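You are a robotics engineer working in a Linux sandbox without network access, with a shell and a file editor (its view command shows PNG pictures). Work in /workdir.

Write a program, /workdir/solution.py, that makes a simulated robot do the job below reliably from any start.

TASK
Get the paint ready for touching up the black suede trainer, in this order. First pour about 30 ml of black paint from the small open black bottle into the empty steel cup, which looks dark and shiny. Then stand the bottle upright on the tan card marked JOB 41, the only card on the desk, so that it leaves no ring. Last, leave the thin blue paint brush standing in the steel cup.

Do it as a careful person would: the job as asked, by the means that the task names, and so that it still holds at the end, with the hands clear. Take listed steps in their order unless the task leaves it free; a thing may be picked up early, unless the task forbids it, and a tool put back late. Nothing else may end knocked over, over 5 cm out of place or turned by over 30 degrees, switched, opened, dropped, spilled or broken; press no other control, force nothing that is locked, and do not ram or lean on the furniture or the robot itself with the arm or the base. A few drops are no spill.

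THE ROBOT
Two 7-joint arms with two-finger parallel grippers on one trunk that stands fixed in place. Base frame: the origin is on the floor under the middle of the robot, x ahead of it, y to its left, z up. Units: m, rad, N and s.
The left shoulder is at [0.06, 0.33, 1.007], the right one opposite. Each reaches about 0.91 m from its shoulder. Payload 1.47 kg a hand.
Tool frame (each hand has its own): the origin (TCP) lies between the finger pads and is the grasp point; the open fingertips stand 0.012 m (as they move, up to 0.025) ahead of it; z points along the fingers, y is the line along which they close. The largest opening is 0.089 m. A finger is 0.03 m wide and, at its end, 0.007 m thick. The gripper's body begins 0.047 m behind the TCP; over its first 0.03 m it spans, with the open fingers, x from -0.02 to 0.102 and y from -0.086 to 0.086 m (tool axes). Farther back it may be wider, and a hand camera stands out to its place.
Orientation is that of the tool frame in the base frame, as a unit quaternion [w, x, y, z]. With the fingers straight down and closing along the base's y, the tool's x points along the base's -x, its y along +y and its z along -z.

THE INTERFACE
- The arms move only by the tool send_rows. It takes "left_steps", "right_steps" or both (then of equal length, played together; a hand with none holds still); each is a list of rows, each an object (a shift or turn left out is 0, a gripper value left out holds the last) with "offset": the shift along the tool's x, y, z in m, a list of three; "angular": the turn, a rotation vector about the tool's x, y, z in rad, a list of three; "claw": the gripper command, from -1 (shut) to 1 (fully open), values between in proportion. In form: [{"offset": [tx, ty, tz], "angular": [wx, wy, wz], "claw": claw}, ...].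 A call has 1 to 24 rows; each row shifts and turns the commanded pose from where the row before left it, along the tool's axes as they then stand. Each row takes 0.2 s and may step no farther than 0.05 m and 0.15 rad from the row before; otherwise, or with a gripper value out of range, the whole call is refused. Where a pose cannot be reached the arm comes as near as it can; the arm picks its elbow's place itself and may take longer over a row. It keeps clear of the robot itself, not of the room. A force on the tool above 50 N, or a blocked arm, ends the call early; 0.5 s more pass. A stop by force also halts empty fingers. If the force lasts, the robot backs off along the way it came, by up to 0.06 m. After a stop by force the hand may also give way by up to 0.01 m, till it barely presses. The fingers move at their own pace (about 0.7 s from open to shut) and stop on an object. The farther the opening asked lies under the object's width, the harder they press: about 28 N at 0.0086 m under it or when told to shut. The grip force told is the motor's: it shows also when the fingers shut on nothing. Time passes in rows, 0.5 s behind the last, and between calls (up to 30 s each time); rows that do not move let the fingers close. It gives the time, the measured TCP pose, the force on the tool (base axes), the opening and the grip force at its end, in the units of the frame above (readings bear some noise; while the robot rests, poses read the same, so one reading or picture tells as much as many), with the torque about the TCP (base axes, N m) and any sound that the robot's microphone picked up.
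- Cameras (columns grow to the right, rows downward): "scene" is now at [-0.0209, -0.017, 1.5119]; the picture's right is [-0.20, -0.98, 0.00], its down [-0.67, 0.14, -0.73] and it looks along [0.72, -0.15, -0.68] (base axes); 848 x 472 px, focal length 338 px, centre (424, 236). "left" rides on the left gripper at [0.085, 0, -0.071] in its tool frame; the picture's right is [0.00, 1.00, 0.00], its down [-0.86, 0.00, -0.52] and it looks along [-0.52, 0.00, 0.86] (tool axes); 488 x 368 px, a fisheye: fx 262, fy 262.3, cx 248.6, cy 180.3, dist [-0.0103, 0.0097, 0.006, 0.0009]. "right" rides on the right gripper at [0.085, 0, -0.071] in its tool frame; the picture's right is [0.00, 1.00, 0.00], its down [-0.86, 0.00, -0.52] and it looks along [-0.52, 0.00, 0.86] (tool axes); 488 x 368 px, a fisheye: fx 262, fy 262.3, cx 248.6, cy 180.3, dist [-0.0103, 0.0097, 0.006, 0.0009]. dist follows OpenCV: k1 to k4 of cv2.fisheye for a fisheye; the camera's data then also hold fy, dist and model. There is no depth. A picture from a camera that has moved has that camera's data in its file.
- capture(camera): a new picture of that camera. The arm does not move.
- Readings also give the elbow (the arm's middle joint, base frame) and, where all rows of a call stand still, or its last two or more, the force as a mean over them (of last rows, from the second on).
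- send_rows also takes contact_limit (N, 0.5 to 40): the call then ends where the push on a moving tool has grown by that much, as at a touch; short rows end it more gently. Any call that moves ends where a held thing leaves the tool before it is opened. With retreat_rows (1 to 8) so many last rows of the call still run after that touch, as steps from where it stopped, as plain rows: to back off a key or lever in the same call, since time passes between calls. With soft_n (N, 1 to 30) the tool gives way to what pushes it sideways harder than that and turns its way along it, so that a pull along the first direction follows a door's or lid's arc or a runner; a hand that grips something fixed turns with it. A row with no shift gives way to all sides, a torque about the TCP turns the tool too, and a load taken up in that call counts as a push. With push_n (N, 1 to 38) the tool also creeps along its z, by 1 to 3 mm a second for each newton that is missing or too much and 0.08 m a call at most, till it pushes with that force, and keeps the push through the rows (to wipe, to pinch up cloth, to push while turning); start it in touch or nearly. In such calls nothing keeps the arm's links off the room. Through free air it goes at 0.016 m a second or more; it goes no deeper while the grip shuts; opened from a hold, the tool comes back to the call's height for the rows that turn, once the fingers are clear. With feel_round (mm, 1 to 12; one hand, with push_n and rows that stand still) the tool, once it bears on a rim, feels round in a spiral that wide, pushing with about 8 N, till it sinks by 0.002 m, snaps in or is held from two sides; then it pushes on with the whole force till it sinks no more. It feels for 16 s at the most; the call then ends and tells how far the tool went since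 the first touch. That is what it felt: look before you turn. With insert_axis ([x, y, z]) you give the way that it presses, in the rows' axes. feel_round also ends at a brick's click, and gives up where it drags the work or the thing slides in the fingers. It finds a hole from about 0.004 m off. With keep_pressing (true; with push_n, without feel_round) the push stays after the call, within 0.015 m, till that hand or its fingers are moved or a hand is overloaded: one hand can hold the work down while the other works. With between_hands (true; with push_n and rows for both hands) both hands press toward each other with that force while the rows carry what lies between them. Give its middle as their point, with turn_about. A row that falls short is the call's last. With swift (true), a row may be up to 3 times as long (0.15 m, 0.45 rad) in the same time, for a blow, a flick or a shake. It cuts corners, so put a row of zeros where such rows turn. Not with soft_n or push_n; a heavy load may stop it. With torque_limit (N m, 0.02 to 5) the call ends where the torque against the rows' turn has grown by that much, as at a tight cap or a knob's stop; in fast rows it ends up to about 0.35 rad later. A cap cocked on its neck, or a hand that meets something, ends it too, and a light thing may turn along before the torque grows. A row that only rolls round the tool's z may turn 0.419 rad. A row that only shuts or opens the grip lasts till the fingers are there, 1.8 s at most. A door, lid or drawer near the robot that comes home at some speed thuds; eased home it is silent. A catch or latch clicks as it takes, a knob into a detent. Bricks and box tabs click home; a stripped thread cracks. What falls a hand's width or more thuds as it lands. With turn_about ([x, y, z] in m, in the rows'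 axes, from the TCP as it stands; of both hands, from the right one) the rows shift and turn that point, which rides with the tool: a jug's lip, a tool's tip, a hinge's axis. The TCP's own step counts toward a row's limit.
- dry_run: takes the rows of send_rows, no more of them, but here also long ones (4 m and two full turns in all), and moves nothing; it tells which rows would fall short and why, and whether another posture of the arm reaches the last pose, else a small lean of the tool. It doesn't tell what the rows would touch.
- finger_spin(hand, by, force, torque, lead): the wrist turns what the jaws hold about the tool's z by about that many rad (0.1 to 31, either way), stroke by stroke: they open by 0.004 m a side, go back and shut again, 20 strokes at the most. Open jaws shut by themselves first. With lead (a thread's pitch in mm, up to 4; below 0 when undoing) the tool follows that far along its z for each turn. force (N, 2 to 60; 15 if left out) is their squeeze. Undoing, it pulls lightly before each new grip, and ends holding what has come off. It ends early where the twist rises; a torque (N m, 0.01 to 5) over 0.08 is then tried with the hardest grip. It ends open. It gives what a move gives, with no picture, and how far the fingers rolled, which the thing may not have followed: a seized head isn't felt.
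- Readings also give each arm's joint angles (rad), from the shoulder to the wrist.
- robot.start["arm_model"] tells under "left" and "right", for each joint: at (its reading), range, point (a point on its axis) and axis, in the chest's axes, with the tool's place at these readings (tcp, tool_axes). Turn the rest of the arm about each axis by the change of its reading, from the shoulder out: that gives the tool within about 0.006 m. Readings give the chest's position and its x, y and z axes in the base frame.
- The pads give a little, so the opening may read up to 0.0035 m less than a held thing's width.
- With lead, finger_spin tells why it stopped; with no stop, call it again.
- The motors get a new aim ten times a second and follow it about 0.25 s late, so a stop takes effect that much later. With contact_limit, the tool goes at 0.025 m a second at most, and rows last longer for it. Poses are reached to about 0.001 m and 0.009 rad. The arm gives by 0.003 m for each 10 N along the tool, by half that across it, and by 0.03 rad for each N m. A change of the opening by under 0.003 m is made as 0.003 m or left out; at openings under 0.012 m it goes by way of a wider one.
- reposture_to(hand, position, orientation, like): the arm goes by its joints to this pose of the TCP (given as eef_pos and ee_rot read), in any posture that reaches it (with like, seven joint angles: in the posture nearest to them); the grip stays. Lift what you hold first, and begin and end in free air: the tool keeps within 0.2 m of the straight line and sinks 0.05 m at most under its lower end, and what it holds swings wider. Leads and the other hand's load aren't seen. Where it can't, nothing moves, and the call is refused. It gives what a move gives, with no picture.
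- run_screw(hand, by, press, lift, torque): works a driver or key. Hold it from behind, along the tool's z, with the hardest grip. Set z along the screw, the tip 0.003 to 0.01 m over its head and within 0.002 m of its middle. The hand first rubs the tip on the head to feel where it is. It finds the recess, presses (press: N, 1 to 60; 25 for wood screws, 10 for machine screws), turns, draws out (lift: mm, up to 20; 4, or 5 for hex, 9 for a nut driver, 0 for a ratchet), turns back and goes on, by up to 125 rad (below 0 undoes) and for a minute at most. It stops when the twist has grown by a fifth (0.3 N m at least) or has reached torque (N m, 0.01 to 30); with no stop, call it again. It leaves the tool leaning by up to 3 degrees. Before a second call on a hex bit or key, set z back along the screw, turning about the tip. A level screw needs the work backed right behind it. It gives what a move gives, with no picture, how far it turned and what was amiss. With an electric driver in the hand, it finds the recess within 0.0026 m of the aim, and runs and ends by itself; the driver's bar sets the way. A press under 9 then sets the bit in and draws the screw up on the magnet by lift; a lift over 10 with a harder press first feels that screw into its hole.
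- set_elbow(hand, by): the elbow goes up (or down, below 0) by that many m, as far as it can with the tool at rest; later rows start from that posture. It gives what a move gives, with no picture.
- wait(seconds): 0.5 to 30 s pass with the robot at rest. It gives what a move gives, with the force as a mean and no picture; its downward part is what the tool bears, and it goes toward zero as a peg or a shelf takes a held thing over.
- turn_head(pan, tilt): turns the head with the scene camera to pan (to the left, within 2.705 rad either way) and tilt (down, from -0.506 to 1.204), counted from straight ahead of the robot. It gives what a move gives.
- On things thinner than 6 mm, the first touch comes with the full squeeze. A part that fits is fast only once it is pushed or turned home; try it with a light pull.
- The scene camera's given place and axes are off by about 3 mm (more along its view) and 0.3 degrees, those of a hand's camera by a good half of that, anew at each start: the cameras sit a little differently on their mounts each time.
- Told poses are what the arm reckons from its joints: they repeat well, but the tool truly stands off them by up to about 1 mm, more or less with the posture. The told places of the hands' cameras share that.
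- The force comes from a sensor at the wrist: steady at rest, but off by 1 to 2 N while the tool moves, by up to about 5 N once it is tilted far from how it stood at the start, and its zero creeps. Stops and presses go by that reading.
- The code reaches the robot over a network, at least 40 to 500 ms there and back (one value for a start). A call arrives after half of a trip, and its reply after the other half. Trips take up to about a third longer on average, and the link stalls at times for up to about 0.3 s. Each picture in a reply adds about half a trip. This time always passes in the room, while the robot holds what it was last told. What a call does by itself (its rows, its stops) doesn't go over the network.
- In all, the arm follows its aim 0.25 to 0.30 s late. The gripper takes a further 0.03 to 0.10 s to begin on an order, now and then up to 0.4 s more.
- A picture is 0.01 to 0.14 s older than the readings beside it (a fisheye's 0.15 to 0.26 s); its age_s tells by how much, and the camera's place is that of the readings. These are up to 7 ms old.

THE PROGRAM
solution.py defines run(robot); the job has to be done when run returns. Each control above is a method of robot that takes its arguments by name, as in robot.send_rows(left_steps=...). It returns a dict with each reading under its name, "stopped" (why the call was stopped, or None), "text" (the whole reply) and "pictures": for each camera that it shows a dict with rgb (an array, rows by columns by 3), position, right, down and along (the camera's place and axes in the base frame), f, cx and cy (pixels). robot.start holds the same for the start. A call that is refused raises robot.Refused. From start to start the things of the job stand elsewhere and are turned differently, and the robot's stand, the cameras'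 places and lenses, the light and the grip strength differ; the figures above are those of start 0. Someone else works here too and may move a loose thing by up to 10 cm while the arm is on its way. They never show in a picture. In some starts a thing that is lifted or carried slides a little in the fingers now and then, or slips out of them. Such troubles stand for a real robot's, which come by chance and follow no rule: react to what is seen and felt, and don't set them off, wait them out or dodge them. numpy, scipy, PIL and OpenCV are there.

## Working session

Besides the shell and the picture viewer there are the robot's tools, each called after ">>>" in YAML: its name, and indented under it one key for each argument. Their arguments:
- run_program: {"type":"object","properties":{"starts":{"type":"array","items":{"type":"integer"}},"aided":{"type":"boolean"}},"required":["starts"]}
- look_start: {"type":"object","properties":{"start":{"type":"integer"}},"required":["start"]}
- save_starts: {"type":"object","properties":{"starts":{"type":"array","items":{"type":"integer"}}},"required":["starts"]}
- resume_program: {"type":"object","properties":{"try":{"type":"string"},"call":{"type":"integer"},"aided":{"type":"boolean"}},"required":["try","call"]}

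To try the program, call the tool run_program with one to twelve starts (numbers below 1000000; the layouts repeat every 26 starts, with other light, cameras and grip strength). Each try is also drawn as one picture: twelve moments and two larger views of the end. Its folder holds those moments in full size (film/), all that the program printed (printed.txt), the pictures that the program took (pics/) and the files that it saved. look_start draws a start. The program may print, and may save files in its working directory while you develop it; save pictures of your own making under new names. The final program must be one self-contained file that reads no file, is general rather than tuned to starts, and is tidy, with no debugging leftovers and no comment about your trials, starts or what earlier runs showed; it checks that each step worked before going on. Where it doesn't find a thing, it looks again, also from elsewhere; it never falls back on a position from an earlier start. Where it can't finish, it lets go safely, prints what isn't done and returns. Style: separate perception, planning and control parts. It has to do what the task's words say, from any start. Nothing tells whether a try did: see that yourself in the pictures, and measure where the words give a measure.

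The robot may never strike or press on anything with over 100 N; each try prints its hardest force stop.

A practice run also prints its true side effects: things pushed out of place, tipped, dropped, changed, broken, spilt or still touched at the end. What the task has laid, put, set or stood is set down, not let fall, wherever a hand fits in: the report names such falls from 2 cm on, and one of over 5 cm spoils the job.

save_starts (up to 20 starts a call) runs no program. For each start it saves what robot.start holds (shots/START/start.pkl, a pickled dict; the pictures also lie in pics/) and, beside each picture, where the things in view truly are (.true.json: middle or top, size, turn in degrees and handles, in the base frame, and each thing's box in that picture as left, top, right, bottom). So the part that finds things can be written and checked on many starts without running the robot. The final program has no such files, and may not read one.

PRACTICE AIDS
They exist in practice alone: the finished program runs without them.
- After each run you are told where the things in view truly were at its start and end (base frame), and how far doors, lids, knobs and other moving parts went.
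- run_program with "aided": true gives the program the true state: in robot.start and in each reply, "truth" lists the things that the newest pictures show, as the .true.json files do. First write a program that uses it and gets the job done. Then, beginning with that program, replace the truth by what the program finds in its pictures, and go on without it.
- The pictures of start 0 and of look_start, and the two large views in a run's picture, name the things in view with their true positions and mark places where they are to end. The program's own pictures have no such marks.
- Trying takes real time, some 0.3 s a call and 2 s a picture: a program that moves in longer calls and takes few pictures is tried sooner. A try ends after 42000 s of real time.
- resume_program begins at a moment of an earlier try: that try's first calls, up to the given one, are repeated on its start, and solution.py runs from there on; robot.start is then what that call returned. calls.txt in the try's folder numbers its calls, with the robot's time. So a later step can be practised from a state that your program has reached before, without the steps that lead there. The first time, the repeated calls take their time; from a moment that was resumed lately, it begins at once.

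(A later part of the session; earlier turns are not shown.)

View /workdir/dev/m.png

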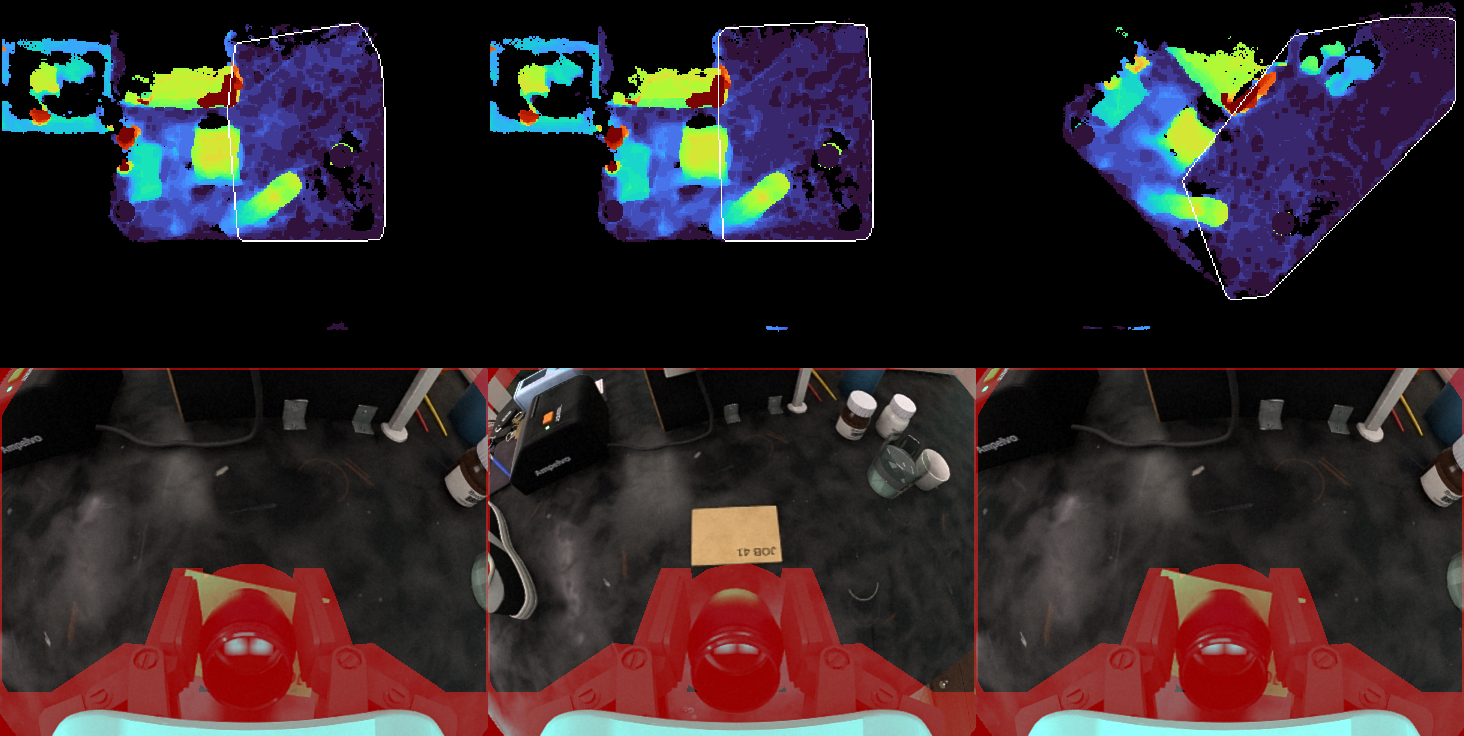

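```bash
cd /workdir; wc -l src/*.py dev/*.py; cat src/a_head.py src/b_perception.py
```

```text
  116 src/a_head.py
  442 src/b_perception.py
  304 src/c_planning.py
  382 src/d_control.py
   33 dev/base.py
   33 dev/cam.py
   14 dev/fake.py
   24 dev/kin.py
   87 dev/lib.py
   13 dev/mont.py
    8 dev/mp.py
   21 dev/pourdata.py
   23 dev/sol.py
   17 dev/t1.py
   19 dev/t10.py
   12 dev/t11.py
   12 dev/t12.py
   15 dev/t13.py
   18 dev/t14.py
   12 dev/t2.py
   12 dev/t3.py
   38 dev/t4.py
   56 dev/t5.py
   10 dev/t6.py
   18 dev/t7.py
    9 dev/t8.py
   26 dev/t9.py
   16 dev/tab.py
   49 dev/trace.py
    8 dev/why.py
 1847 total
"""Pour 30 ml of paint into the steel cup, stand the bottle on the card, put the brush in the cup.

Three parts follow the shared sizes and geometry: perception (pictures to places and levels),
planning (places to checked paths) and control (paths to robot calls, and the job's steps).
"""
from copy import copy
from dataclasses import dataclass
from itertools import islice, product
from typing import Callable

import cv2
import numpy as np
from scipy import ndimage
from scipy.spatial.transform import Rotation

# ======================================================================================
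# Sizes of the things and of the hand (m, ml), and shared geometry
# ======================================================================================

BOTTLE_RADIUS, BOTTLE_HEIGHT, BOTTLE_SHOULDER = 0.024, 0.074, 0.051
MOUTH_RADIUS, LIP_RADIUS = 0.015, 0.0175
CUP_RADIUS, CUP_HEIGHT, CUP_FLOOR, RIM_RADIUS = 0.027, 0.092, 0.005, 0.026
CARD_SIZE, CARD_THICKNESS = np.array([0.110, 0.075]), 0.002
BRUSH_LENGTH, HANDLE_LENGTH, BRUSH_RADIUS = 0.185, 0.143, 0.0035
WANTED_ML = 30.0

FULL_OPENING = 0.0888
CAMERA_AT = np.array([0.085, 0.0, -0.071])
CAMERA_PITCH = np.radians(31.1)
SIDES = {"left": 1, "right": -1}
UP = np.array([0.0, 0.0, 1.0])


class Trouble(Exception):
    """A step did not work; the text says what is wrong."""


def unit(v):
    v = np.asarray(v, float)
    return v / np.maximum(np.linalg.norm(v, axis=-1, keepdims=True), 1e-12)


def level(heading):
    """Level unit vector(s) with this heading."""
    return np.stack([np.cos(heading), np.sin(heading), np.zeros_like(heading)], -1)


def heading_of(v):
    return float(np.arctan2(v[1], v[0]))


def at_height(point, z):
    return np.array([point[0], point[1], z])


def gap(a, b):
    """Level distance between two points."""
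    return float(np.hypot(a[0] - b[0], a[1] - b[1]))


def turn(vector):
    return Rotation.from_rotvec(vector).as_matrix()


def circle(count):
    return level(np.arange(count) * 2 * np.pi / count)


@dataclass
class Pose:
    """Place and axes (columns) of a tool in the base frame."""
    p: np.ndarray
    R: np.ndarray

    def world(self, local):
        return self.p + np.asarray(local) @ self.R.T

    def local(self, world):
        return (np.asarray(world) - self.p) @ self.R

    def shifted(self, by):
        return Pose(self.p + by, self.R)

    def raised_to(self, z):
        return Pose(at_height(self.p, max(z, self.p[2])), self.R)

    def turn_to(self, other):
        """Rotation vector, in this pose's axes, that leads to the other's axes."""
        return Rotation.from_matrix(self.R.T @ other.R).as_rotvec()

    def toward(self, other, share):
        return Pose(self.p + share * (other.p - self.p), self.R @ turn(share * self.turn_to(other)))

    @staticmethod
    def holding(local, world, R):
        """The pose with axes R that brings a point riding on the tool to a place."""
        return Pose(np.asarray(world) - R @ local, R)


def aimed(heading, pitch):
    """Tool axes: fingers along heading and pitched down, closing level, the camera on top."""
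    ahead = level(heading)
    z = ahead * np.cos(pitch) - UP * np.sin(pitch)
    x = ahead * np.sin(pitch) + UP * np.cos(pitch)
    return np.column_stack([x, np.cross(z, x), z])


def fingertip_reach(opening):
    """How far the fingertips stand ahead of the TCP."""
    return float(np.interp(opening, [0.02, 0.048, 0.07, FULL_OPENING], [0.025, 0.023, 0.018, 0.012]))


def knuckle_span(opening):
    return 0.057 + 0.33 * opening


# ======================================================================================
# Perception
# ======================================================================================

def box_points(xs, ys, zs):
    return np.array(list(product(*(np.linspace(*span, 4) for span in (xs, ys, zs)))))


def finger_parts(opening):
    """Point sets, in tool axes, whose outlines hide the scene from the hand's own camera."""
    half, tip = opening / 2, fingertip_reach(opening)
    parts = []
    for side in (-1, 1):
        parts.append(box_points((-0.016, 0.016), (side * (half - 0.002), side * (half + 0.012)), (-0.03, tip + 0.002)))
        parts.append(np.vstack([
            box_points((-0.016, 0.016), (side * (half - 0.002), side * (half + 0.02)), (-0.04, -0.02)),
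            box_points((-0.01, 0.01), (side * 0.02, side * knuckle_span(opening)), (-0.07, -0.048))]))
    return parts


def bottle_outline(foot):
    """Points around a bottle whose foot has this pose."""
    rings = ((0.0, BOTTLE_RADIUS), (BOTTLE_SHOULDER + 0.008, BOTTLE_RADIUS), (BOTTLE_HEIGHT, LIP_RADIUS))
    return foot.world(np.vstack([(radius + 0.0015) * circle(20) + height * UP for height, radius in rings]))


class View:
    """One picture of a hand's fisheye camera, with the tool's pose at that moment."""

    def __init__(self, picture, tool):
        self.rgb = np.asarray(picture["rgb"], np.float32)
        self.tool = tool
        self.eye = np.array(picture["position"], float)
        self.axes = np.array([picture[name] for name in ("right", "down", "along")], float)
        self.focal = np.array([picture["f"], picture["fy"]])
        self.centre = np.array([picture["cx"], picture["cy"]])
        self.dist = np.array(picture["dist"], float)
        self.shade = np.log(cv2.GaussianBlur(self.rgb.mean(2), (0, 0), 0.7) + 8)
        _, green, blue = np.moveaxis(cv2.GaussianBlur(self.rgb, (0, 0), 1.2), 2, 0) + 8
        blueness = np.log(blue / green)
        self.tones = np.dstack([self.shade, blueness - np.median(blueness[self.shade <= np.median(self.shade)])])
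        self.clear = np.zeros_like(self.shade)
        cv2.circle(self.clear, tuple(int(c) for c in self.centre), int(1.07 * self.focal[0]), 1, -1)
        housing_row = int(self.centre[1] + 0.55 * self.focal[1])
        self.clear[:2] = self.clear[housing_row:] = self.clear[:, :2] = self.clear[:, -2:] = 0

    def without(self, parts):
        """The same view with the outlines of these point sets (tool axes) taken as hidden."""
        view = copy(self)
        view.clear = self.clear.copy()
        for part in parts:
            cv2.fillConvexPoly(view.clear, cv2.convexHull(self.project(self.tool.world(part)).astype(np.int32)), 0)
        return view

    def pixel_size(self, point):
        return float(np.linalg.norm(self.eye - point) / self.focal[0])

    def _bend(self, angle):
        return 1 + np.polyval(self.dist[::-1], angle * angle) * angle * angle

    def project(self, points):
        v = (points - self.eye) @ self.axes.T
        off = np.hypot(v[..., 0], v[..., 1]) + 1e-9
        angle = np.arctan2(off, v[..., 2])
        return v[..., :2] * (angle * self._bend(angle) / off)[..., None] * self.focal + self.centre

    def rays(self, pixels):
        x = (pixels - self.centre) / self.focal
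        bent = np.linalg.norm(x, axis=-1, keepdims=True) + 1e-9
        angle = bent
        for _ in range(6):
            angle = bent / self._bend(angle)
        return np.concatenate([x * np.sin(angle) / bent, np.cos(angle)], -1) @ self.axes

    def on_plane(self, pixels, z):
        """Where the rays through these pixels meet the level plane at z."""
        rays = self.rays(pixels)
        return self.eye + rays * (self.eye[2] - z) / np.maximum(-rays[..., 2:], 0.05)

    def sample(self, image, points):
        """The image's values at a 2-d array of points, and where nothing of the hand hides them."""
        pixels = self.project(points).astype(np.float32)
        return (cv2.remap(image, pixels, None, cv2.INTER_LINEAR),
                cv2.remap(self.clear, pixels, None, cv2.INTER_LINEAR) > 0.99)


def plane_grid(low, high, z, step):
    xs, ys = np.meshgrid(np.arange(low[0], high[0], step), np.arange(low[1], high[1], step), indexing="ij")
    return np.dstack([xs, ys, np.full_like(xs, z)])


# ---- The desk and what stands on it, by stereo between overlapping views ----

def halved(view):
    return cv2.resize(np.dstack([view.shade, view.clear]), None, fx=0.5, fy=0.5, interpolation=cv2.INTER_AREA)


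def stereo_points(view, partners):
    """The point seen at each pixel of the halved picture, and where that is trustworthy."""
    def local_mean(image):
        return cv2.GaussianBlur(image, (0, 0), 1.6)

    def spread(image, mean):
        return np.sqrt(np.maximum(local_mean(image * image) - mean * mean, 0) + 0.008 ** 2)

    def slopes(stride):
        us, vs = ((np.arange(n // stride) * stride + (stride - 1) / 2) * 2 + 0.5 for n in (width, height))
        rays = view.rays(np.dstack(np.meshgrid(us, vs)))
        return rays / np.maximum(-rays[..., 2:], 0.2), rays[..., 2] < -0.35

    own = halved(view)
    height, width = own.shape[:2]
    a = own[..., 0].copy()
    mean_a = local_mean(a)
    spread_a = spread(a, mean_a)
    others = [halved(partner) for partner in partners]
    step = 0.055
    nearness = np.arange(1 / (view.eye[2] + 0.05), 1 / 0.17, step)
    coarse = slopes(4)[0]
    fit = np.zeros((len(nearness), height, width), np.float32)
    for layer, near in enumerate(nearness):
        scores = []
        for partner, image in zip(partners, others):
            pixels = ((partner.project(view.eye + coarse / near) - 0.5) / 2).astype(np.float32)
            warped = cv2.remap(image, cv2.resize(pixels, (width, height)), None, cv2.INTER_LINEAR)
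            b = warped[..., 0].copy()
            mean_b = local_mean(b)
            alike = (local_mean(a * b) - mean_a * mean_b) / (spread_a * spread(b, mean_b))
            alike -= np.clip(np.abs(mean_a - mean_b) - 0.25, 0, 1)
            scores.append(np.where(warped[..., 1] > 0.99, np.maximum(alike, 0), np.float32(0.2)))
        score = (np.sum(scores, 0) - 0.7 * np.min(scores, 0)) / (len(scores) - 0.7)
        fit[layer] = 0.5 * (score + cv2.GaussianBlur(score, (0, 0), 2.5))
    best = np.clip(fit.argmax(0), 1, len(nearness) - 2)
    before, peak, after = (np.take_along_axis(fit, best[None] + k, 0)[0] for k in (-1, 0, 1))
    near = nearness[best] + step * np.clip(0.5 * (after - before) / np.maximum(2 * peak - before - after, 1e-4), -1, 1)
    fine, downward = slopes(1)
    return view.eye + fine / near[..., None], downward & (own[..., 1] > 0.99) & (peak > 0.4)


def point_cloud(views):
    """Surface points on which at least three views agree and through which few others look."""
    maps = []
    for view in views:
        nearest = sorted(views, key=lambda other: np.linalg.norm(other.eye - view.eye))
        maps.append(stereo_points(view, nearest[1:5]))
    cloud = []
    for view, (points, good) in zip(views, maps):
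        points = points[good & (points[..., 2] > 0.4)]
        agree, deny = np.zeros(len(points)), np.zeros(len(points))
        for other, (seen, known) in zip(views, maps):
            if other is not view:
                pixels = np.rint((other.project(points) - 0.5) / 2).astype(int)
                col, row = np.clip(pixels, 0, np.array(known.shape[::-1]) - 1).T
                rise = np.where(known[row, col], seen[row, col, 2] - points[:, 2], np.inf)
                agree += np.abs(rise) < 0.008
                deny += rise < -0.025
        cloud.append(points[(agree >= 2) & (agree >= deny)])
    return np.vstack(cloud)


class DeskMap:
    """The desk's height, where its top is, and how high things stand on or beside it."""
    LOW, HIGH, CELL, LAYERS = np.array([0.05, -0.8]), np.array([1.25, 0.8]), 0.005, 80

    def __init__(self, views):
        cloud = point_cloud(views)
        cloud = cloud[((cloud[:, :2] > self.LOW) & (cloud[:, :2] < self.HIGH - self.CELL)).all(1)]
        if len(cloud) < 5000:
            raise Trouble("the desk was not seen")
        counts, edges = np.histogram(cloud[:, 2], np.arange(0.4, 1.1, 0.004))
        self.z = edges[counts.argmax()] + 0.002
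        for _ in range(3):
            self.z = float(np.median(cloud[np.abs(cloud[:, 2] - self.z) < 0.006, 2]))
        self.grid = plane_grid(self.LOW + self.CELL / 2, self.HIGH, self.z, self.CELL)
        cloud = cloud[cloud[:, 2] > self.z - 0.012]
        layers = np.clip(np.rint((cloud[:, 2] - self.z) / self.CELL), 0, self.LAYERS - 1).astype(int)
        hits = np.zeros(self.grid.shape[:2] + (self.LAYERS,), np.float32)
        np.add.at(hits, (*self.cells(cloud), layers), 1)
        solid = (hits > 0) & (ndimage.uniform_filter(hits, 3, mode="constant") * 27 >= 8)
        self.seen = solid.any(2)
        top = np.where(self.seen, (self.LAYERS - 1 - solid[..., ::-1].argmax(2)) * self.CELL, 0)
        self.height = ndimage.grey_closing(top, 3)
        self.top = self._outline()
        self.around = ndimage.uniform_filter((self.seen & (self.height < 0.03)).astype(float), 25) > 0.08

    def cells(self, points):
        index = ((points[..., :2] - self.LOW) / self.CELL).astype(int)
        return tuple(np.moveaxis(np.clip(index, 0, np.array(self.grid.shape[:2]) - 1), -1, 0))

    def _outline(self):
        """The top is the convex stretch around the connected cells seen at the desk's height."""
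        labels, _ = ndimage.label(ndimage.binary_opening(self.seen & (self.height < 0.012), iterations=2))
        sizes = np.bincount(labels.ravel())
        sizes[0] = 0
        hull = cv2.convexHull(np.argwhere(labels == sizes.argmax())[:, ::-1].astype(np.int32))
        return cv2.fillConvexPoly(np.zeros(self.seen.shape, np.uint8), hull, 1) > 0

    def erase(self, point, radius):
        """Take out a loose thing that is tracked on its own; tells whether anything stood there."""
        within = np.linalg.norm(self.grid[..., :2] - point[:2], axis=2) < radius
        stood = self.height[within].any()
        self.height[within] = 0
        return stood


# ---- The cup's rim and the bottle's mouth ----

@dataclass(frozen=True)
class Ring:
    """A round opening, with the score from which it counts as found.

    likeness(at, width) tells from -1 to 1 how much spots look like its edge;
    at(d) gives the shade and the blueness d farther out, and width is that of the picture's blur."""
    radius: float
    height: float
    likeness: Callable
    sure: float


def bright_line(at, width):
    inner, middle, outer = at(-width)[0], at(0.0)[0], at(width)[0]
    return np.tanh((middle - 0.65 * np.maximum(inner, outer) - 0.35 * np.minimum(inner, outer)) / 0.15)


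def navy_lip(at, width):
    """A dark, bluish lip around a hole that is black, or bright where the paint mirrors a lamp."""
    edge = at(width)[0] - at(-width)[0]
    lip, hole = at(0.002 + width / 2), at(-0.003 - width / 2)
    likeness = 0.45 * np.tanh(np.maximum(edge, -0.25 * edge) / 0.5) + 0.55 * np.tanh((lip[1] - hole[1]) / 0.08)
    return likeness * np.clip((np.log(130.0) - lip[0]) / 0.5, 0, 1)


def dark_hole(at, width):
    """A black hole in something dark, the more so if that is bluish."""
    inner, outer = at(-width), at(width)
    return (np.tanh((outer[0] - inner[0]) / (0.25 if width > 0.002 else 0.8))
            * np.clip((np.log(110.0) - inner[0]) / 0.6, 0, 1) * np.minimum(0.75 + 0.5 * np.tanh(outer[1] / 0.1), 1))


CUP_RIM = Ring(RIM_RADIUS, CUP_HEIGHT, bright_line, 0.42)
BOTTLE_MOUTH = Ring(MOUTH_RADIUS, BOTTLE_HEIGHT, navy_lip, 0.56)
MOUTH_EDGE = Ring(MOUTH_RADIUS, BOTTLE_HEIGHT, dark_hole, 0.2)


def ring_scores(view, ring, grid, step):
    """For each cell of a flat grid, how well the ring fits around it, and whether that shows."""
    def moved(image, by):
        shift = np.float32([[1, 0, by[1] / step], [0, 1, by[0] / step]])
        return cv2.warpAffine(image, shift, image.shape[::-1], flags=cv2.INTER_LINEAR | cv2.WARP_INVERSE_MAP)

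    tones, clear = view.sample(view.tones, grid)
    tones, clear = cv2.split(tones), ndimage.minimum_filter(clear, 5).astype(np.float32)
    width = float(np.clip(2 * view.pixel_size(grid.mean((0, 1))), 0.0015, 0.0035))
    total, count = 0, 0
    directions = circle(20)
    for out in directions:
        shown = moved(clear, out * ring.radius)
        total = total + shown * ring.likeness(lambda d: [moved(tone, out * (ring.radius + d)) for tone in tones], width)
        count = count + shown
    return total / np.maximum(count, 0.8 * len(directions)), count > 0.7 * len(directions)


def search_ring(views, ring, desk, near=None, within=0.13):
    """The likeliest centres of the ring over the desk, best first, each with its score."""
    step = 0.002 if near is None else 0.001
    low, high = (desk.LOW, desk.HIGH) if near is None else (near[:2] - within - 0.04, near[:2] + within + 0.04)
    grid = plane_grid(low, high, desk.z + ring.height, step)
    total, count = 0, 0
    for view in views:
        score, shown = ring_scores(view, ring, grid, step)
        shown &= np.linalg.norm(grid[..., :2] - view.eye[:2], axis=2) < 1.2 * (view.eye[2] - grid[..., 2])
        total = total + shown * (ndimage.maximum_filter(score, 3) if len(views) > 1 else score)
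        count = count + shown
    score = total / (count + (0.1 if len(views) == 1 else 1.0))
    score *= desk.around[desk.cells(grid)] if near is None else np.linalg.norm(grid[..., :2] - near[:2], axis=2) < within
    score = cv2.GaussianBlur(score, (0, 0), 0.5)
    peaks = np.argwhere((score == ndimage.maximum_filter(score, int(0.03 / step))) & (score > 0.2))
    return sorted(((grid[i, j], float(score[i, j])) for i, j in peaks), key=lambda peak: -peak[1])[:4]


def best_circle(votes, shifts, changes):
    """The circle with the most votes, as shift, change of radius and mean vote; all in table steps.

    votes holds a row for each spoke of a circle, along it from the inside out, the circle in the middle."""
    spokes = circle(len(votes))[:, :2]
    trials = np.array(list(product(shifts, shifts, changes)))
    along = np.rint(trials[:, :2] @ spokes.T + trials[:, 2:] + votes.shape[1] // 2).astype(int)
    scores = votes[np.arange(len(votes)), np.clip(along, 0, votes.shape[1] - 1)].mean(1)
    weights = np.maximum(scores - 0.96 * scores.max(), 0) + 1e-12
    best = weights @ trials / weights.sum()
    return best[:2], best[2], float(scores.max())


def fit_ring(view, ring, centre, axes=np.eye(3), slack=0.0015):
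    """The ring's exact centre and radius in its plane, and its score there."""
    step, spokes = 0.0002, circle(60) @ axes.T
    radii = ring.radius + step * np.arange(-50, 51)
    width = 1.7 * view.pixel_size(centre)

    def at(d):
        return np.moveaxis(view.sample(view.tones, centre + spokes[:, None] * (radii + d)[:, None])[0], 2, 0)

    shown = view.sample(view.shade, centre + spokes[:, None] * radii[:, None])[1]
    reach = int(slack / step)
    shift, change, score = best_circle(ring.likeness(at, width) * shown, range(-12, 13), range(-reach, reach + 1))
    return centre + step * axes[:, :2] @ shift, ring.radius + step * change, score / max(shown[:, 50].mean(), 0.8)


def find_ring(view, ring, desk, near, within=0.13):
    """The foot of the thing with this ring, from one near view; None where it does not show."""
    fits = [fit_ring(view, ring, centre) for centre, _ in search_ring([view], ring, desk, near, within)]
    centre, _, score = max(fits, key=lambda fit: fit[2], default=(None, None, 0))
    return at_height(centre, desk.z) if score > ring.sure else None


def refit_bottle(view, held):
    """The held bottle's foot (tool axes), from where its mouth shows near the expected place; or None."""
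    mouth, axes = view.tool.world(held.world(BOTTLE_HEIGHT * UP)), view.tool.R @ held.R
    grid = mouth + plane_grid([-0.04] * 2, [0.04] * 2, 0.0, 0.001) @ axes.T
    score = ring_scores(view, BOTTLE_MOUTH, grid, 0.001)[0]
    centre, radius, score = fit_ring(view, BOTTLE_MOUTH, grid[np.unravel_index(score.argmax(), score.shape)], axes, 0.003)
    if score < BOTTLE_MOUTH.sure:
        return None
    centre, radius, _ = fit_ring(view, MOUTH_EDGE, centre, axes, 0.003)
    mouth = view.eye + (centre - view.eye) * MOUTH_RADIUS / radius
    return Pose.holding(BOTTLE_HEIGHT * UP, view.tool.local(mouth), held.R)


# ---- The card ----

@dataclass
class Card:
    centre: np.ndarray
    heading: float

    def margin(self, points):
        """How far points lie inside the card's nearest edge."""
        sides = level(np.array([self.heading, self.heading + np.pi / 2]))
        return np.min(CARD_SIZE / 2 - np.abs((points - self.centre) @ sides.T), -1)

    def leeway(self):
        """How far along the card the bottle may stand from its middle."""
        return (CARD_SIZE[0] / 2 - BOTTLE_RADIUS - 0.012) * level(self.heading)


def tan_evidence(view, grid):
    """1 at cells that look tan, -1 at those that do not, 0 at hidden ones."""
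    colour, clear = view.sample(cv2.GaussianBlur(view.rgb, (0, 0), 0.8), grid)
    red, green, blue = np.moveaxis(colour, 2, 0)
    tan = (red > 60) & (red > 1.2 * blue) & (green > 1.05 * blue) & (red > 0.98 * green) & (red < 1.4 * green)
    return clear * np.where(tan, 1, -1).astype(np.float32)


def find_card(views, desk, near=None, within=0.13):
    """The card-sized tan rectangle with no tan around it; None if there is none."""
    step, border = 0.002, 0.012
    low, high = (desk.LOW, desk.HIGH) if near is None else (near[:2] - within - 0.08, near[:2] + within + 0.08)
    grid = plane_grid(low, high, desk.z + CARD_THICKNESS, step)
    seen = np.array([tan_evidence(view, grid) for view in views])
    evidence = seen.sum(0) / np.maximum(np.abs(seen).sum(0), 1)
    offsets = plane_grid([-0.09] * 2, [0.091] * 2, 0.0, step)
    allowed = desk.around[desk.cells(grid)] if near is None else np.linalg.norm(grid[..., :2] - near[:2], axis=2) < within
    best = (-np.inf,)
    for heading in np.radians(np.arange(0, 180, 3.0)):
        margin = Card(np.zeros(3), heading).margin(offsets)
        inside, outside = margin >= 0, (margin < 0) & (margin > -border)
        pattern = (inside / inside.sum() - outside / outside.sum()).astype(np.float32)
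        score = cv2.filter2D(evidence, -1, pattern, borderType=cv2.BORDER_CONSTANT) * allowed
        if score.max() > best[0]:
            best = score.max(), Card(grid[np.unravel_index(score.argmax(), score.shape)], heading)
    margin = best[1].margin(grid)
    inside, outside = evidence[margin > 0.003], evidence[(margin < -0.005) & (margin > -0.02)]
    shown = np.mean(inside != 0) > 0.2 and np.mean(outside != 0) > 0.2
    return best[1] if shown and np.mean(inside[inside != 0]) > 0.45 and np.mean(outside[outside != 0]) < -0.5 else None


# ---- The brush ----

@dataclass
class Brush:
    """The brush's line: the end of its handle and the way from there to its bristles."""
    butt: np.ndarray
    way: np.ndarray

    def at(self, distance):
        return self.butt + distance * self.way

    def seen_from(self, tool):
        return Brush(tool.local(self.butt), self.way @ tool.R)


def blue_mask(view):
    red, green, blue = np.moveaxis(cv2.GaussianBlur(view.rgb, (0, 0), 0.6), 2, 0)
    return (blue > 1.45 * red + 6) & (blue > 1.25 * green + 6) & (blue > 45) & (view.clear > 0)


def blue_strokes(view):
    """The pixels of each connected blue patch."""
    mask = blue_mask(view)
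    count, labels = cv2.connectedComponents(cv2.dilate(mask.astype(np.uint8), np.ones((3, 3), np.uint8)))
    patches = (np.argwhere((labels == k) & mask)[:, ::-1].astype(float) for k in range(1, count))
    return [patch for patch in patches if len(patch) > 25]


def brushes_in(view, z):
    """Thin blue handles at height z; the bright ferrule tells which end has the bristles."""
    found = []
    for pixels in blue_strokes(view):
        points = view.on_plane(pixels, z)
        middle = points.mean(0)
        _, spread, axes = np.linalg.svd(points - middle, full_matrices=False)
        way = unit(at_height(axes[0], 0.0))
        start, end = np.percentile((points - middle) @ way, [0.3, 99.7])
        if not 0.1 < end - start < HANDLE_LENGTH + 0.025 or spread[1] / np.sqrt(len(points)) > 0.004:
            continue
        beyond = np.arange(0.006, 0.03, 0.002)[None, :, None] * np.array([-1, 1])[:, None, None]
        shade, shown = view.sample(view.shade, middle + (np.array([start, end])[:, None, None] + beyond) * way)
        ends = np.median(shade, 1)
        if shown.all() and abs(ends[1] - ends[0]) > 0.2:
            way, end = (way, end) if ends[1] > ends[0] else (-way, -start)
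            found.append(Brush(middle + (end - HANDLE_LENGTH) * way, way))
    return found


def find_brush(views, z):
    """The sighting in the middle of the largest group of near ones; None if there is none."""
    found = [brush for view in views for brush in brushes_in(view, z)]
    return max(found, key=lambda one: sum(max(0, 0.02 - gap(one.butt, other.butt)) for other in found), default=None)


def refit_brush(view, brush):
    """The lying brush, corrected sideways and in heading from what shows of its handle; or None."""
    points = view.on_plane(np.argwhere(blue_mask(view))[:, ::-1].astype(float), brush.butt[2]) - brush.butt
    across = np.cross(UP, brush.way)
    along, aside = points @ brush.way, points @ across
    near = (along > -0.01) & (along < HANDLE_LENGTH + 0.01) & (np.abs(aside) < 0.014)
    if near.sum() < 150 or np.ptp(along[near]) < 0.04:
        return None
    slope, shift = np.polyfit(along[near], aside[near], 1)
    return Brush(brush.butt + shift * across, unit(brush.way + slope * across))
```

```bash
cd /workdir; cat src/c_planning.py
```

```text
# ======================================================================================
# Planning
# ======================================================================================

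CARRY_HEIGHT, LOOK_HEIGHT, TRANSIT_HEIGHT = 0.20, 0.13, 0.28
BOTTLE_OPENING, BRUSH_OPENING = 0.070, 0.022
POUR_TILTS = np.radians(np.arange(0, 101, 5.0))


class Chain:
    """An arm's joints. The methods take batches of postures or poses."""

    def __init__(self, model, chest):
        self.at = np.array(model["at"])
        self.low, self.high = np.array(model["range"]).T
        self.points = np.array(model["point"]) + chest
        self.axes = unit(model["axis"])
        self.tool = Pose(np.array(model["tcp"]) + chest, Rotation.from_matrix(np.transpose(model["tool_axes"])).as_matrix())
        self.shoulder = self.points[0]
        bends = np.linspace(self.low[3], 1.2, 50)[:, None] * np.eye(7)[3]
        self.low[3] = bends[np.linalg.norm(self.forward(bends)[2][:, 4] - self.shoulder, axis=1).argmax(), 3]

    def forward(self, q):
        """The tool's place and axes, and a point and the axis of each joint."""
        R, shift = np.tile(np.eye(3), (len(q), 1, 1)), np.zeros((len(q), 3))
        points, axes = np.zeros((2, len(q), 7, 3))
        for j, (point, axis) in enumerate(zip(self.points, self.axes)):
            points[:, j], axes[:, j] = R @ point + shift, R @ axis
            R = R @ turn((q[:, j, None] - self.at[j]) * axis)
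            shift = points[:, j] - R @ point
        return R @ self.tool.p + shift, R @ self.tool.R, points, axes

    def approach(self, p, R, q, rounds):
        """Least joint motion toward the poses, as the arm itself goes: joints, miss, joint points."""
        for _ in range(rounds):
            at, axes_now, points, axes = self.forward(q)
            error = np.hstack([p - at, 0.3 * Rotation.from_matrix(R @ axes_now.swapaxes(1, 2)).as_rotvec()])
            moves = np.concatenate([np.cross(axes, at[:, None] - points), 0.3 * axes], 2)
            step = (moves @ np.linalg.solve(moves.swapaxes(1, 2) @ moves + 4e-4 * np.eye(6), error[..., None]))[..., 0]
            step /= np.maximum(1, np.abs(step).max(1, keepdims=True) / 0.3)
            q = np.clip(q + step, self.low + 0.05, self.high - 0.05)
        return q, np.linalg.norm(error, axis=1), points

    def easy_posture(self, p, R):
        """Joints with the elbow up and the wrist little twisted."""
        q = np.tile([0.0, 0.0, 0.0, 1.8, 0.0, 0.8, 0.0], (len(p), 1))
        q[:, 0] = np.arctan2(*(p - self.shoulder).T[1::-1]) * self.axes[0, 2]
        return self.approach(p, R, q, 50)[0]

    def facing(self, point):
        return heading_of(point - self.shoulder)


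def hand_spheres(opening):
    """Spheres (x, y, z, radius in tool axes) that fill the hand."""
    half, tip, span = opening / 2, fingertip_reach(opening), knuckle_span(opening)
    spheres = [(0.092, 0, -0.083, 0.025), (0.06, 0, -0.108, 0.018), (-0.04, 0, -0.1, 0.025), (0, 0, -0.19, 0.045)]
    spheres += product((-0.008, 0.013), (-0.033, 0, 0.033), (-0.067, -0.1, -0.14), [0.022])
    for side in (-1, 1):
        spheres += product((-0.01, 0, 0.01), [side * (half + 0.004)], tip - np.array([0.005, 0.018, 0.032]), [0.005])
        spheres += [(0, side * (half + 0.012), -0.024, 0.014), (0, side * (span - 0.012), -0.052, 0.013)]
    return np.array(spheres, float)


def bottle_spheres(bottle):
    """Spheres that fill the bottle; the pose is that of its foot."""
    rings = [(0.004, BOTTLE_RADIUS), (0.026, BOTTLE_RADIUS), (BOTTLE_SHOULDER, BOTTLE_RADIUS), (BOTTLE_HEIGHT - 0.004, LIP_RADIUS)]
    centres = bottle.world(np.vstack([(radius - 0.004) * circle(12) + height * UP for height, radius in rings]))
    return np.column_stack([centres, np.full(len(centres), 0.004)])


class Room:
    """Distances to what stands on the desk, to the things tracked as cylinders and to the trunk."""
    LOWEST = 0.025

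    def __init__(self, desk):
        self.desk = desk
        self.standing = {"trunk": (np.array([0.0, 0.0, desk.z]), 0.14, 1.0)}
        self.distances = None

    def track(self, name, foot, radius, height):
        self.standing[name] = (foot, radius, height)
        if self.desk.erase(foot, radius + 0.012):
            self.distances = None

    def distance(self, points, ignoring):
        desk = self.desk
        if self.distances is None:
            heights = np.arange(desk.LAYERS) * desk.CELL
            solid = (desk.height[..., None] >= heights) & (desk.height[..., None] >= self.LOWEST)
            self.distances = (ndimage.distance_transform_edt(~solid) * desk.CELL).astype(np.float32)
        above = points[..., 2] - desk.z
        layers = np.clip(np.rint(above / desk.CELL), 0, desk.LAYERS - 1).astype(int)
        nearest = self.distances[(*desk.cells(points), layers)] + np.maximum(above - desk.LAYERS * desk.CELL, 0)
        for name, (foot, radius, height) in self.standing.items():
            if name not in ignoring:
                aside = np.linalg.norm(points[..., :2] - foot[:2], axis=-1) - radius
                nearest = np.minimum(nearest, np.hypot(np.maximum(aside, 0), np.maximum(above - height, 0)))
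        return nearest


@dataclass
class Option:
    """One way to do a step: the tool's waypoints, what speaks against it, and how it was rated."""
    poses: list
    cost: float = 0.0
    detail: object = None
    score: float = -np.inf


def fill_in(paths):
    """Places and axes along paths with equally many waypoints, indexed by step and path."""
    p = np.array([[pose.p for pose in path] for path in paths]).swapaxes(0, 1)
    R = np.array([[pose.R for pose in path] for path in paths]).swapaxes(0, 1)
    places, axes = [p[0]], [R[0]]
    for k in range(len(p) - 1):
        shift, twist = p[k + 1] - p[k], Rotation.from_matrix(R[k].swapaxes(1, 2) @ R[k + 1]).as_rotvec()
        steps = int(max(np.linalg.norm(shift, axis=1).max() / 0.02, np.linalg.norm(twist, axis=1).max() / 0.1)) + 1
        for share in np.arange(1, steps + 1) / steps:
            places.append(p[k] + share * shift)
            axes.append(R[k] @ turn(share * twist))
    return np.array(places), np.array(axes)


def ranked(options, chain, room, spheres, start=None, ignoring=()):
    """The options that the arm can follow without touching anything, the best first.

    start is the tool's pose with the joints; without it the arm begins in an easy posture."""
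    places, axes = fill_in([[start[0]] + option.poses if start else option.poses for option in options])
    q = np.tile(start[1], (len(options), 1)) if start else chain.easy_posture(places[0], axes[0])
    radii = np.append(spheres[:, 3], [0.06] * 4)
    bulky = radii > 0.01
    miss, free, clear = [], [], []
    for p, R in zip(places, axes):
        q, error, joints = chain.approach(p, R, q, 4)
        forearm = joints[:, 3, None] + np.linspace(0.4, 1, 4)[:, None] * (joints[:, 4] - joints[:, 3])[:, None]
        centres = np.hstack([p[:, None] + spheres[:, :3] @ R.swapaxes(1, 2), forearm])
        over_desk = (centres[..., 2] - radii)[:, bulky].min(1) - room.desk.z - 0.008
        clear.append(np.minimum((room.distance(centres, ignoring) - radii).min(1), over_desk))
        free.append(np.minimum(q - chain.low, chain.high - q).min(1))
        miss.append(error)
    miss, free, clear = np.max(miss, 0), np.min(free[1:], 0), np.min(clear[1:], 0)
    for option, score in zip(options, 3 * np.minimum(clear / 0.025, 1) + 2 * np.minimum(free / 0.5, 1)):
        option.score = score - option.cost
    usable = (miss < 0.002) & (free > 0.08) & (clear > -0.003)
    return sorted((option for option, ok in zip(options, usable) if ok), key=lambda option: -option.score)


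def fan(chain, point, widest, step=15):
    """Headings about the line from the shoulder to a point, each with the cost of its slant."""
    return [(chain.facing(point) + np.radians(off), 0.4 * (off / 60) ** 2) for off in range(-widest, widest + 1, step)]


def survey_poses(side, sweep):
    """A zigzag of camera places over one half of the space in front; later sweeps lie elsewhere."""
    poses = []
    for step in range(9):
        R = aimed(0.0, np.radians(58 - step - 4 * sweep))
        eye = [0.36 + 0.05 * step, side * (0.24 + 0.11 * (step % 2) + (0, 0.1, -0.06)[sweep]) + 0.04, 1.18 + 0.01 * sweep]
        poses.append(Pose.holding(CAMERA_AT, eye, R))
    return poses


def rest_pose(side):
    return Pose(np.array([0.38, 0.45 * side, 1.1]), aimed(0.2 * side, np.radians(60)))


def look_options(chain, point, desk, holding):
    """Poses from which the hand's camera looks down on a point; past the bottle, if it is holding that."""
    options = []
    shorts = (0.12, 0.17, 0.22, 0.07) if holding else (0.05, 0.12, 0.0, 0.19)
    for (heading, cost), (rank, short) in product(fan(chain, point, 40, 20), enumerate(shorts)):
        for R in [bottle_at(holding, point, heading).R] if holding else [aimed(heading, pitch) for pitch in (0.9, 0.6)]:
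            pose = Pose(at_height(point - short * level(heading), desk.z + CARRY_HEIGHT), R)
            options.append(Option([pose] if holding else [pose.raised_to(desk.z + TRANSIT_HEIGHT), pose], cost + 0.5 * rank))
    return options


# ---- The bottle ----

def in_hand(pitch, height):
    """The pose of the bottle's foot in the tool's axes, for a grip at this pitch and height."""
    R = aimed(0.0, pitch).T
    return Pose(-height * R @ UP, R)


def bottle_at(held, foot, heading):
    """The tool's pose that stands the held bottle upright there, the fingers along heading."""
    axis = held.R[:, 2]
    ahead = unit(UP - axis * axis[2])
    R = np.column_stack([level(heading), np.cross(UP, level(heading)), UP]) @ np.array([ahead, np.cross(axis, ahead), axis])
    return Pose.holding(held.p, foot, R)


def bottle_pick_options(chain, foot, pitch_costs, height):
    """Straight down on the bottle from above; the last waypoint is the grip."""
    options = []
    for (heading, cost), (pitch, pitch_cost) in product(fan(chain, foot, 75), pitch_costs.items()):
        grip = Pose(foot + height * UP, aimed(heading, pitch))
        options.append(Option([grip.raised_to(foot[2] + TRANSIT_HEIGHT), grip], cost + pitch_cost))
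    return options


def bottle_stand_options(chain, held, spot, leeway=np.zeros(3)):
    """Straight down on the spot, or up to the leeway to either side of it; the detail is that shift."""
    options = []
    for (heading, cost), share in product(fan(chain, spot, 70, 7), (0, -0.5, 0.5, -1, 1) if leeway.any() else [0]):
        down = bottle_at(held, spot + share * leeway, heading)
        options.append(Option([down.raised_to(spot[2] + CARRY_HEIGHT), down], cost + 0.8 * abs(share), share * leeway))
    return options


def free_spots(room, chains, avoiding):
    """Bare places well inside the desk's top that these arms reach with ease, the best first."""
    desk = room.desk
    spots = desk.grid[ndimage.distance_transform_edt(desk.top) * desk.CELL > 0.045]
    rough = ndimage.uniform_filter(desk.height, 13)[desk.cells(spots)]
    clear = room.distance(spots, ignoring=["bottle"])
    for point, radius in avoiding:
        clear = np.minimum(clear, np.linalg.norm(spots - point, axis=1) - radius)
    merit = np.minimum(clear, 0.085) - 2 * np.maximum(rough - 0.004, 0)
    for chain in chains:
        reach = np.linalg.norm(spots[:, :2] - chain.shoulder[:2], axis=1)
        merit -= 0.01 * reach + 0.4 * np.maximum(reach - 0.7, 0) + 0.4 * np.maximum(0.38 - reach, 0)
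    merit[clear < BOTTLE_RADIUS + 0.008] = -np.inf
    while np.isfinite(merit).any():
        best = spots[merit.argmax()]
        merit[np.linalg.norm(spots - best, axis=1) < 0.03] = -np.inf
        yield best


class Pour:
    """Tipping the held bottle over the cup, with the lip as low as the hand and the bottle allow."""
    MARGIN, SHORT = 0.009, 0.003

    def __init__(self, held, cup, heading, toward):
        self.held, self.cup, self.heading, self.toward = held, cup, heading, toward
        self.upright = bottle_at(held, cup, heading).R
        self.lip = held.p + self.upright.T @ (BOTTLE_HEIGHT * UP + LIP_RADIUS * level(toward))
        spheres = np.vstack([hand_spheres(2 * BOTTLE_RADIUS), bottle_spheres(held)])
        around = (spheres[:, :3] - self.lip) @ self._axes(POUR_TILTS[:, None]).swapaxes(1, 2) - self.SHORT * level(toward)
        reach = spheres[:, 3] + self.MARGIN
        aside = np.maximum(np.linalg.norm(around[..., :2], axis=2) - CUP_RADIUS, 0)
        needed = np.where(aside < reach, np.sqrt(np.maximum(reach ** 2 - aside ** 2, 0)) - around[..., 2], 0)
        self.rises = ndimage.maximum_filter1d(needed.max(1), 3)

    def _axes(self, tilt):
        return turn(tilt * np.cross(UP, level(self.toward))) @ self.upright

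    def at(self, tilt):
        rise = CUP_HEIGHT + np.interp(tilt, POUR_TILTS, self.rises)
        return Pose.holding(self.lip, self.cup + rise * UP - self.SHORT * level(self.toward), self._axes(tilt))

    def between(self, first, last):
        return [self.at(tilt) for tilt in np.linspace(first, last, int(abs(last - first) / 0.04) + 2)]


def pour_options(chain, held, cup):
    options = []
    for (heading, cost), aside in product(fan(chain, cup, 90), np.radians(range(-90, 91, 15))):
        pour = Pour(held, cup, heading, heading + aside)
        poses = [pour.at(0.0).raised_to(cup[2] + CARRY_HEIGHT)] + [pour.at(tilt) for tilt in POUR_TILTS[::2]]
        fall = pour.rises[POUR_TILTS > np.radians(62)].mean()
        options.append(Option(poses, 0.5 * cost + 50 * max(fall - 0.015, 0) + 0.3 * abs(aside), pour))
    return options


# ---- The brush ----

BRUSH_GRIP, BRUSH_HOVER, BRUSH_LEAN = 0.065, 0.17, np.radians(14)


def brush_grip(brush, side, lean, roll):
    """The fingertips about the handle; the camera is at the bristles' end if side is 1."""
    R = aimed(heading_of(side * brush.way), np.pi / 2 - lean) @ turn([roll, 0, 0])
    return Pose.holding((fingertip_reach(0.0) - BRUSH_RADIUS) * UP, brush.at(BRUSH_GRIP), R)


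def brush_in_cup(held, cup, heading):
    """Waypoints that lower the held brush, bristles first, into the cup, leaning away from the hand."""
    ahead = level(heading)
    down = -np.cos(BRUSH_LEAN) * UP - np.sin(BRUSH_LEAN) * ahead
    along = unit(UP - held.way * held.way[2])
    forward = unit(ahead - down * (ahead @ down))
    R = np.column_stack([down, forward, np.cross(down, forward)]) @ np.array([held.way, along, np.cross(held.way, along)])
    tips = [cup + (CUP_HEIGHT + 0.05) * UP, cup + (CUP_HEIGHT - 0.01) * UP - 0.003 * ahead, cup + CUP_FLOOR * UP - 0.009 * ahead]
    poses = [Pose.holding(held.at(BRUSH_LENGTH), tip, R) for tip in tips]
    return [poses[0].raised_to(cup[2] + TRANSIT_HEIGHT + 0.02)] + poses


def brush_drop_options(chain, held, cup):
    return [Option(brush_in_cup(held, cup, heading), cost) for heading, cost in fan(chain, cup, 90)]


def brush_options(chain, brush, cup):
    """From above the brush down to its grip, up again and on into the cup."""
    options = []
    for side, lean, roll in product((-1, 1), np.radians([-14, -7, 0, 7, 14]), np.radians([-4, 0, 4])):
        grip = brush_grip(brush, side, lean, roll)
        above = grip.raised_to(cup[2] + BRUSH_HOVER)
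        for drop in brush_drop_options(chain, brush.seen_from(grip), cup)[::2]:
            poses = [above.raised_to(cup[2] + 0.24).shifted(-0.04 * level(chain.facing(grip.p))), above, grip, above]
            options.append(Option(poses + drop.poses, drop.cost + 3 * abs(lean) + 12 * abs(roll), (side, lean, roll)))
    return options
```

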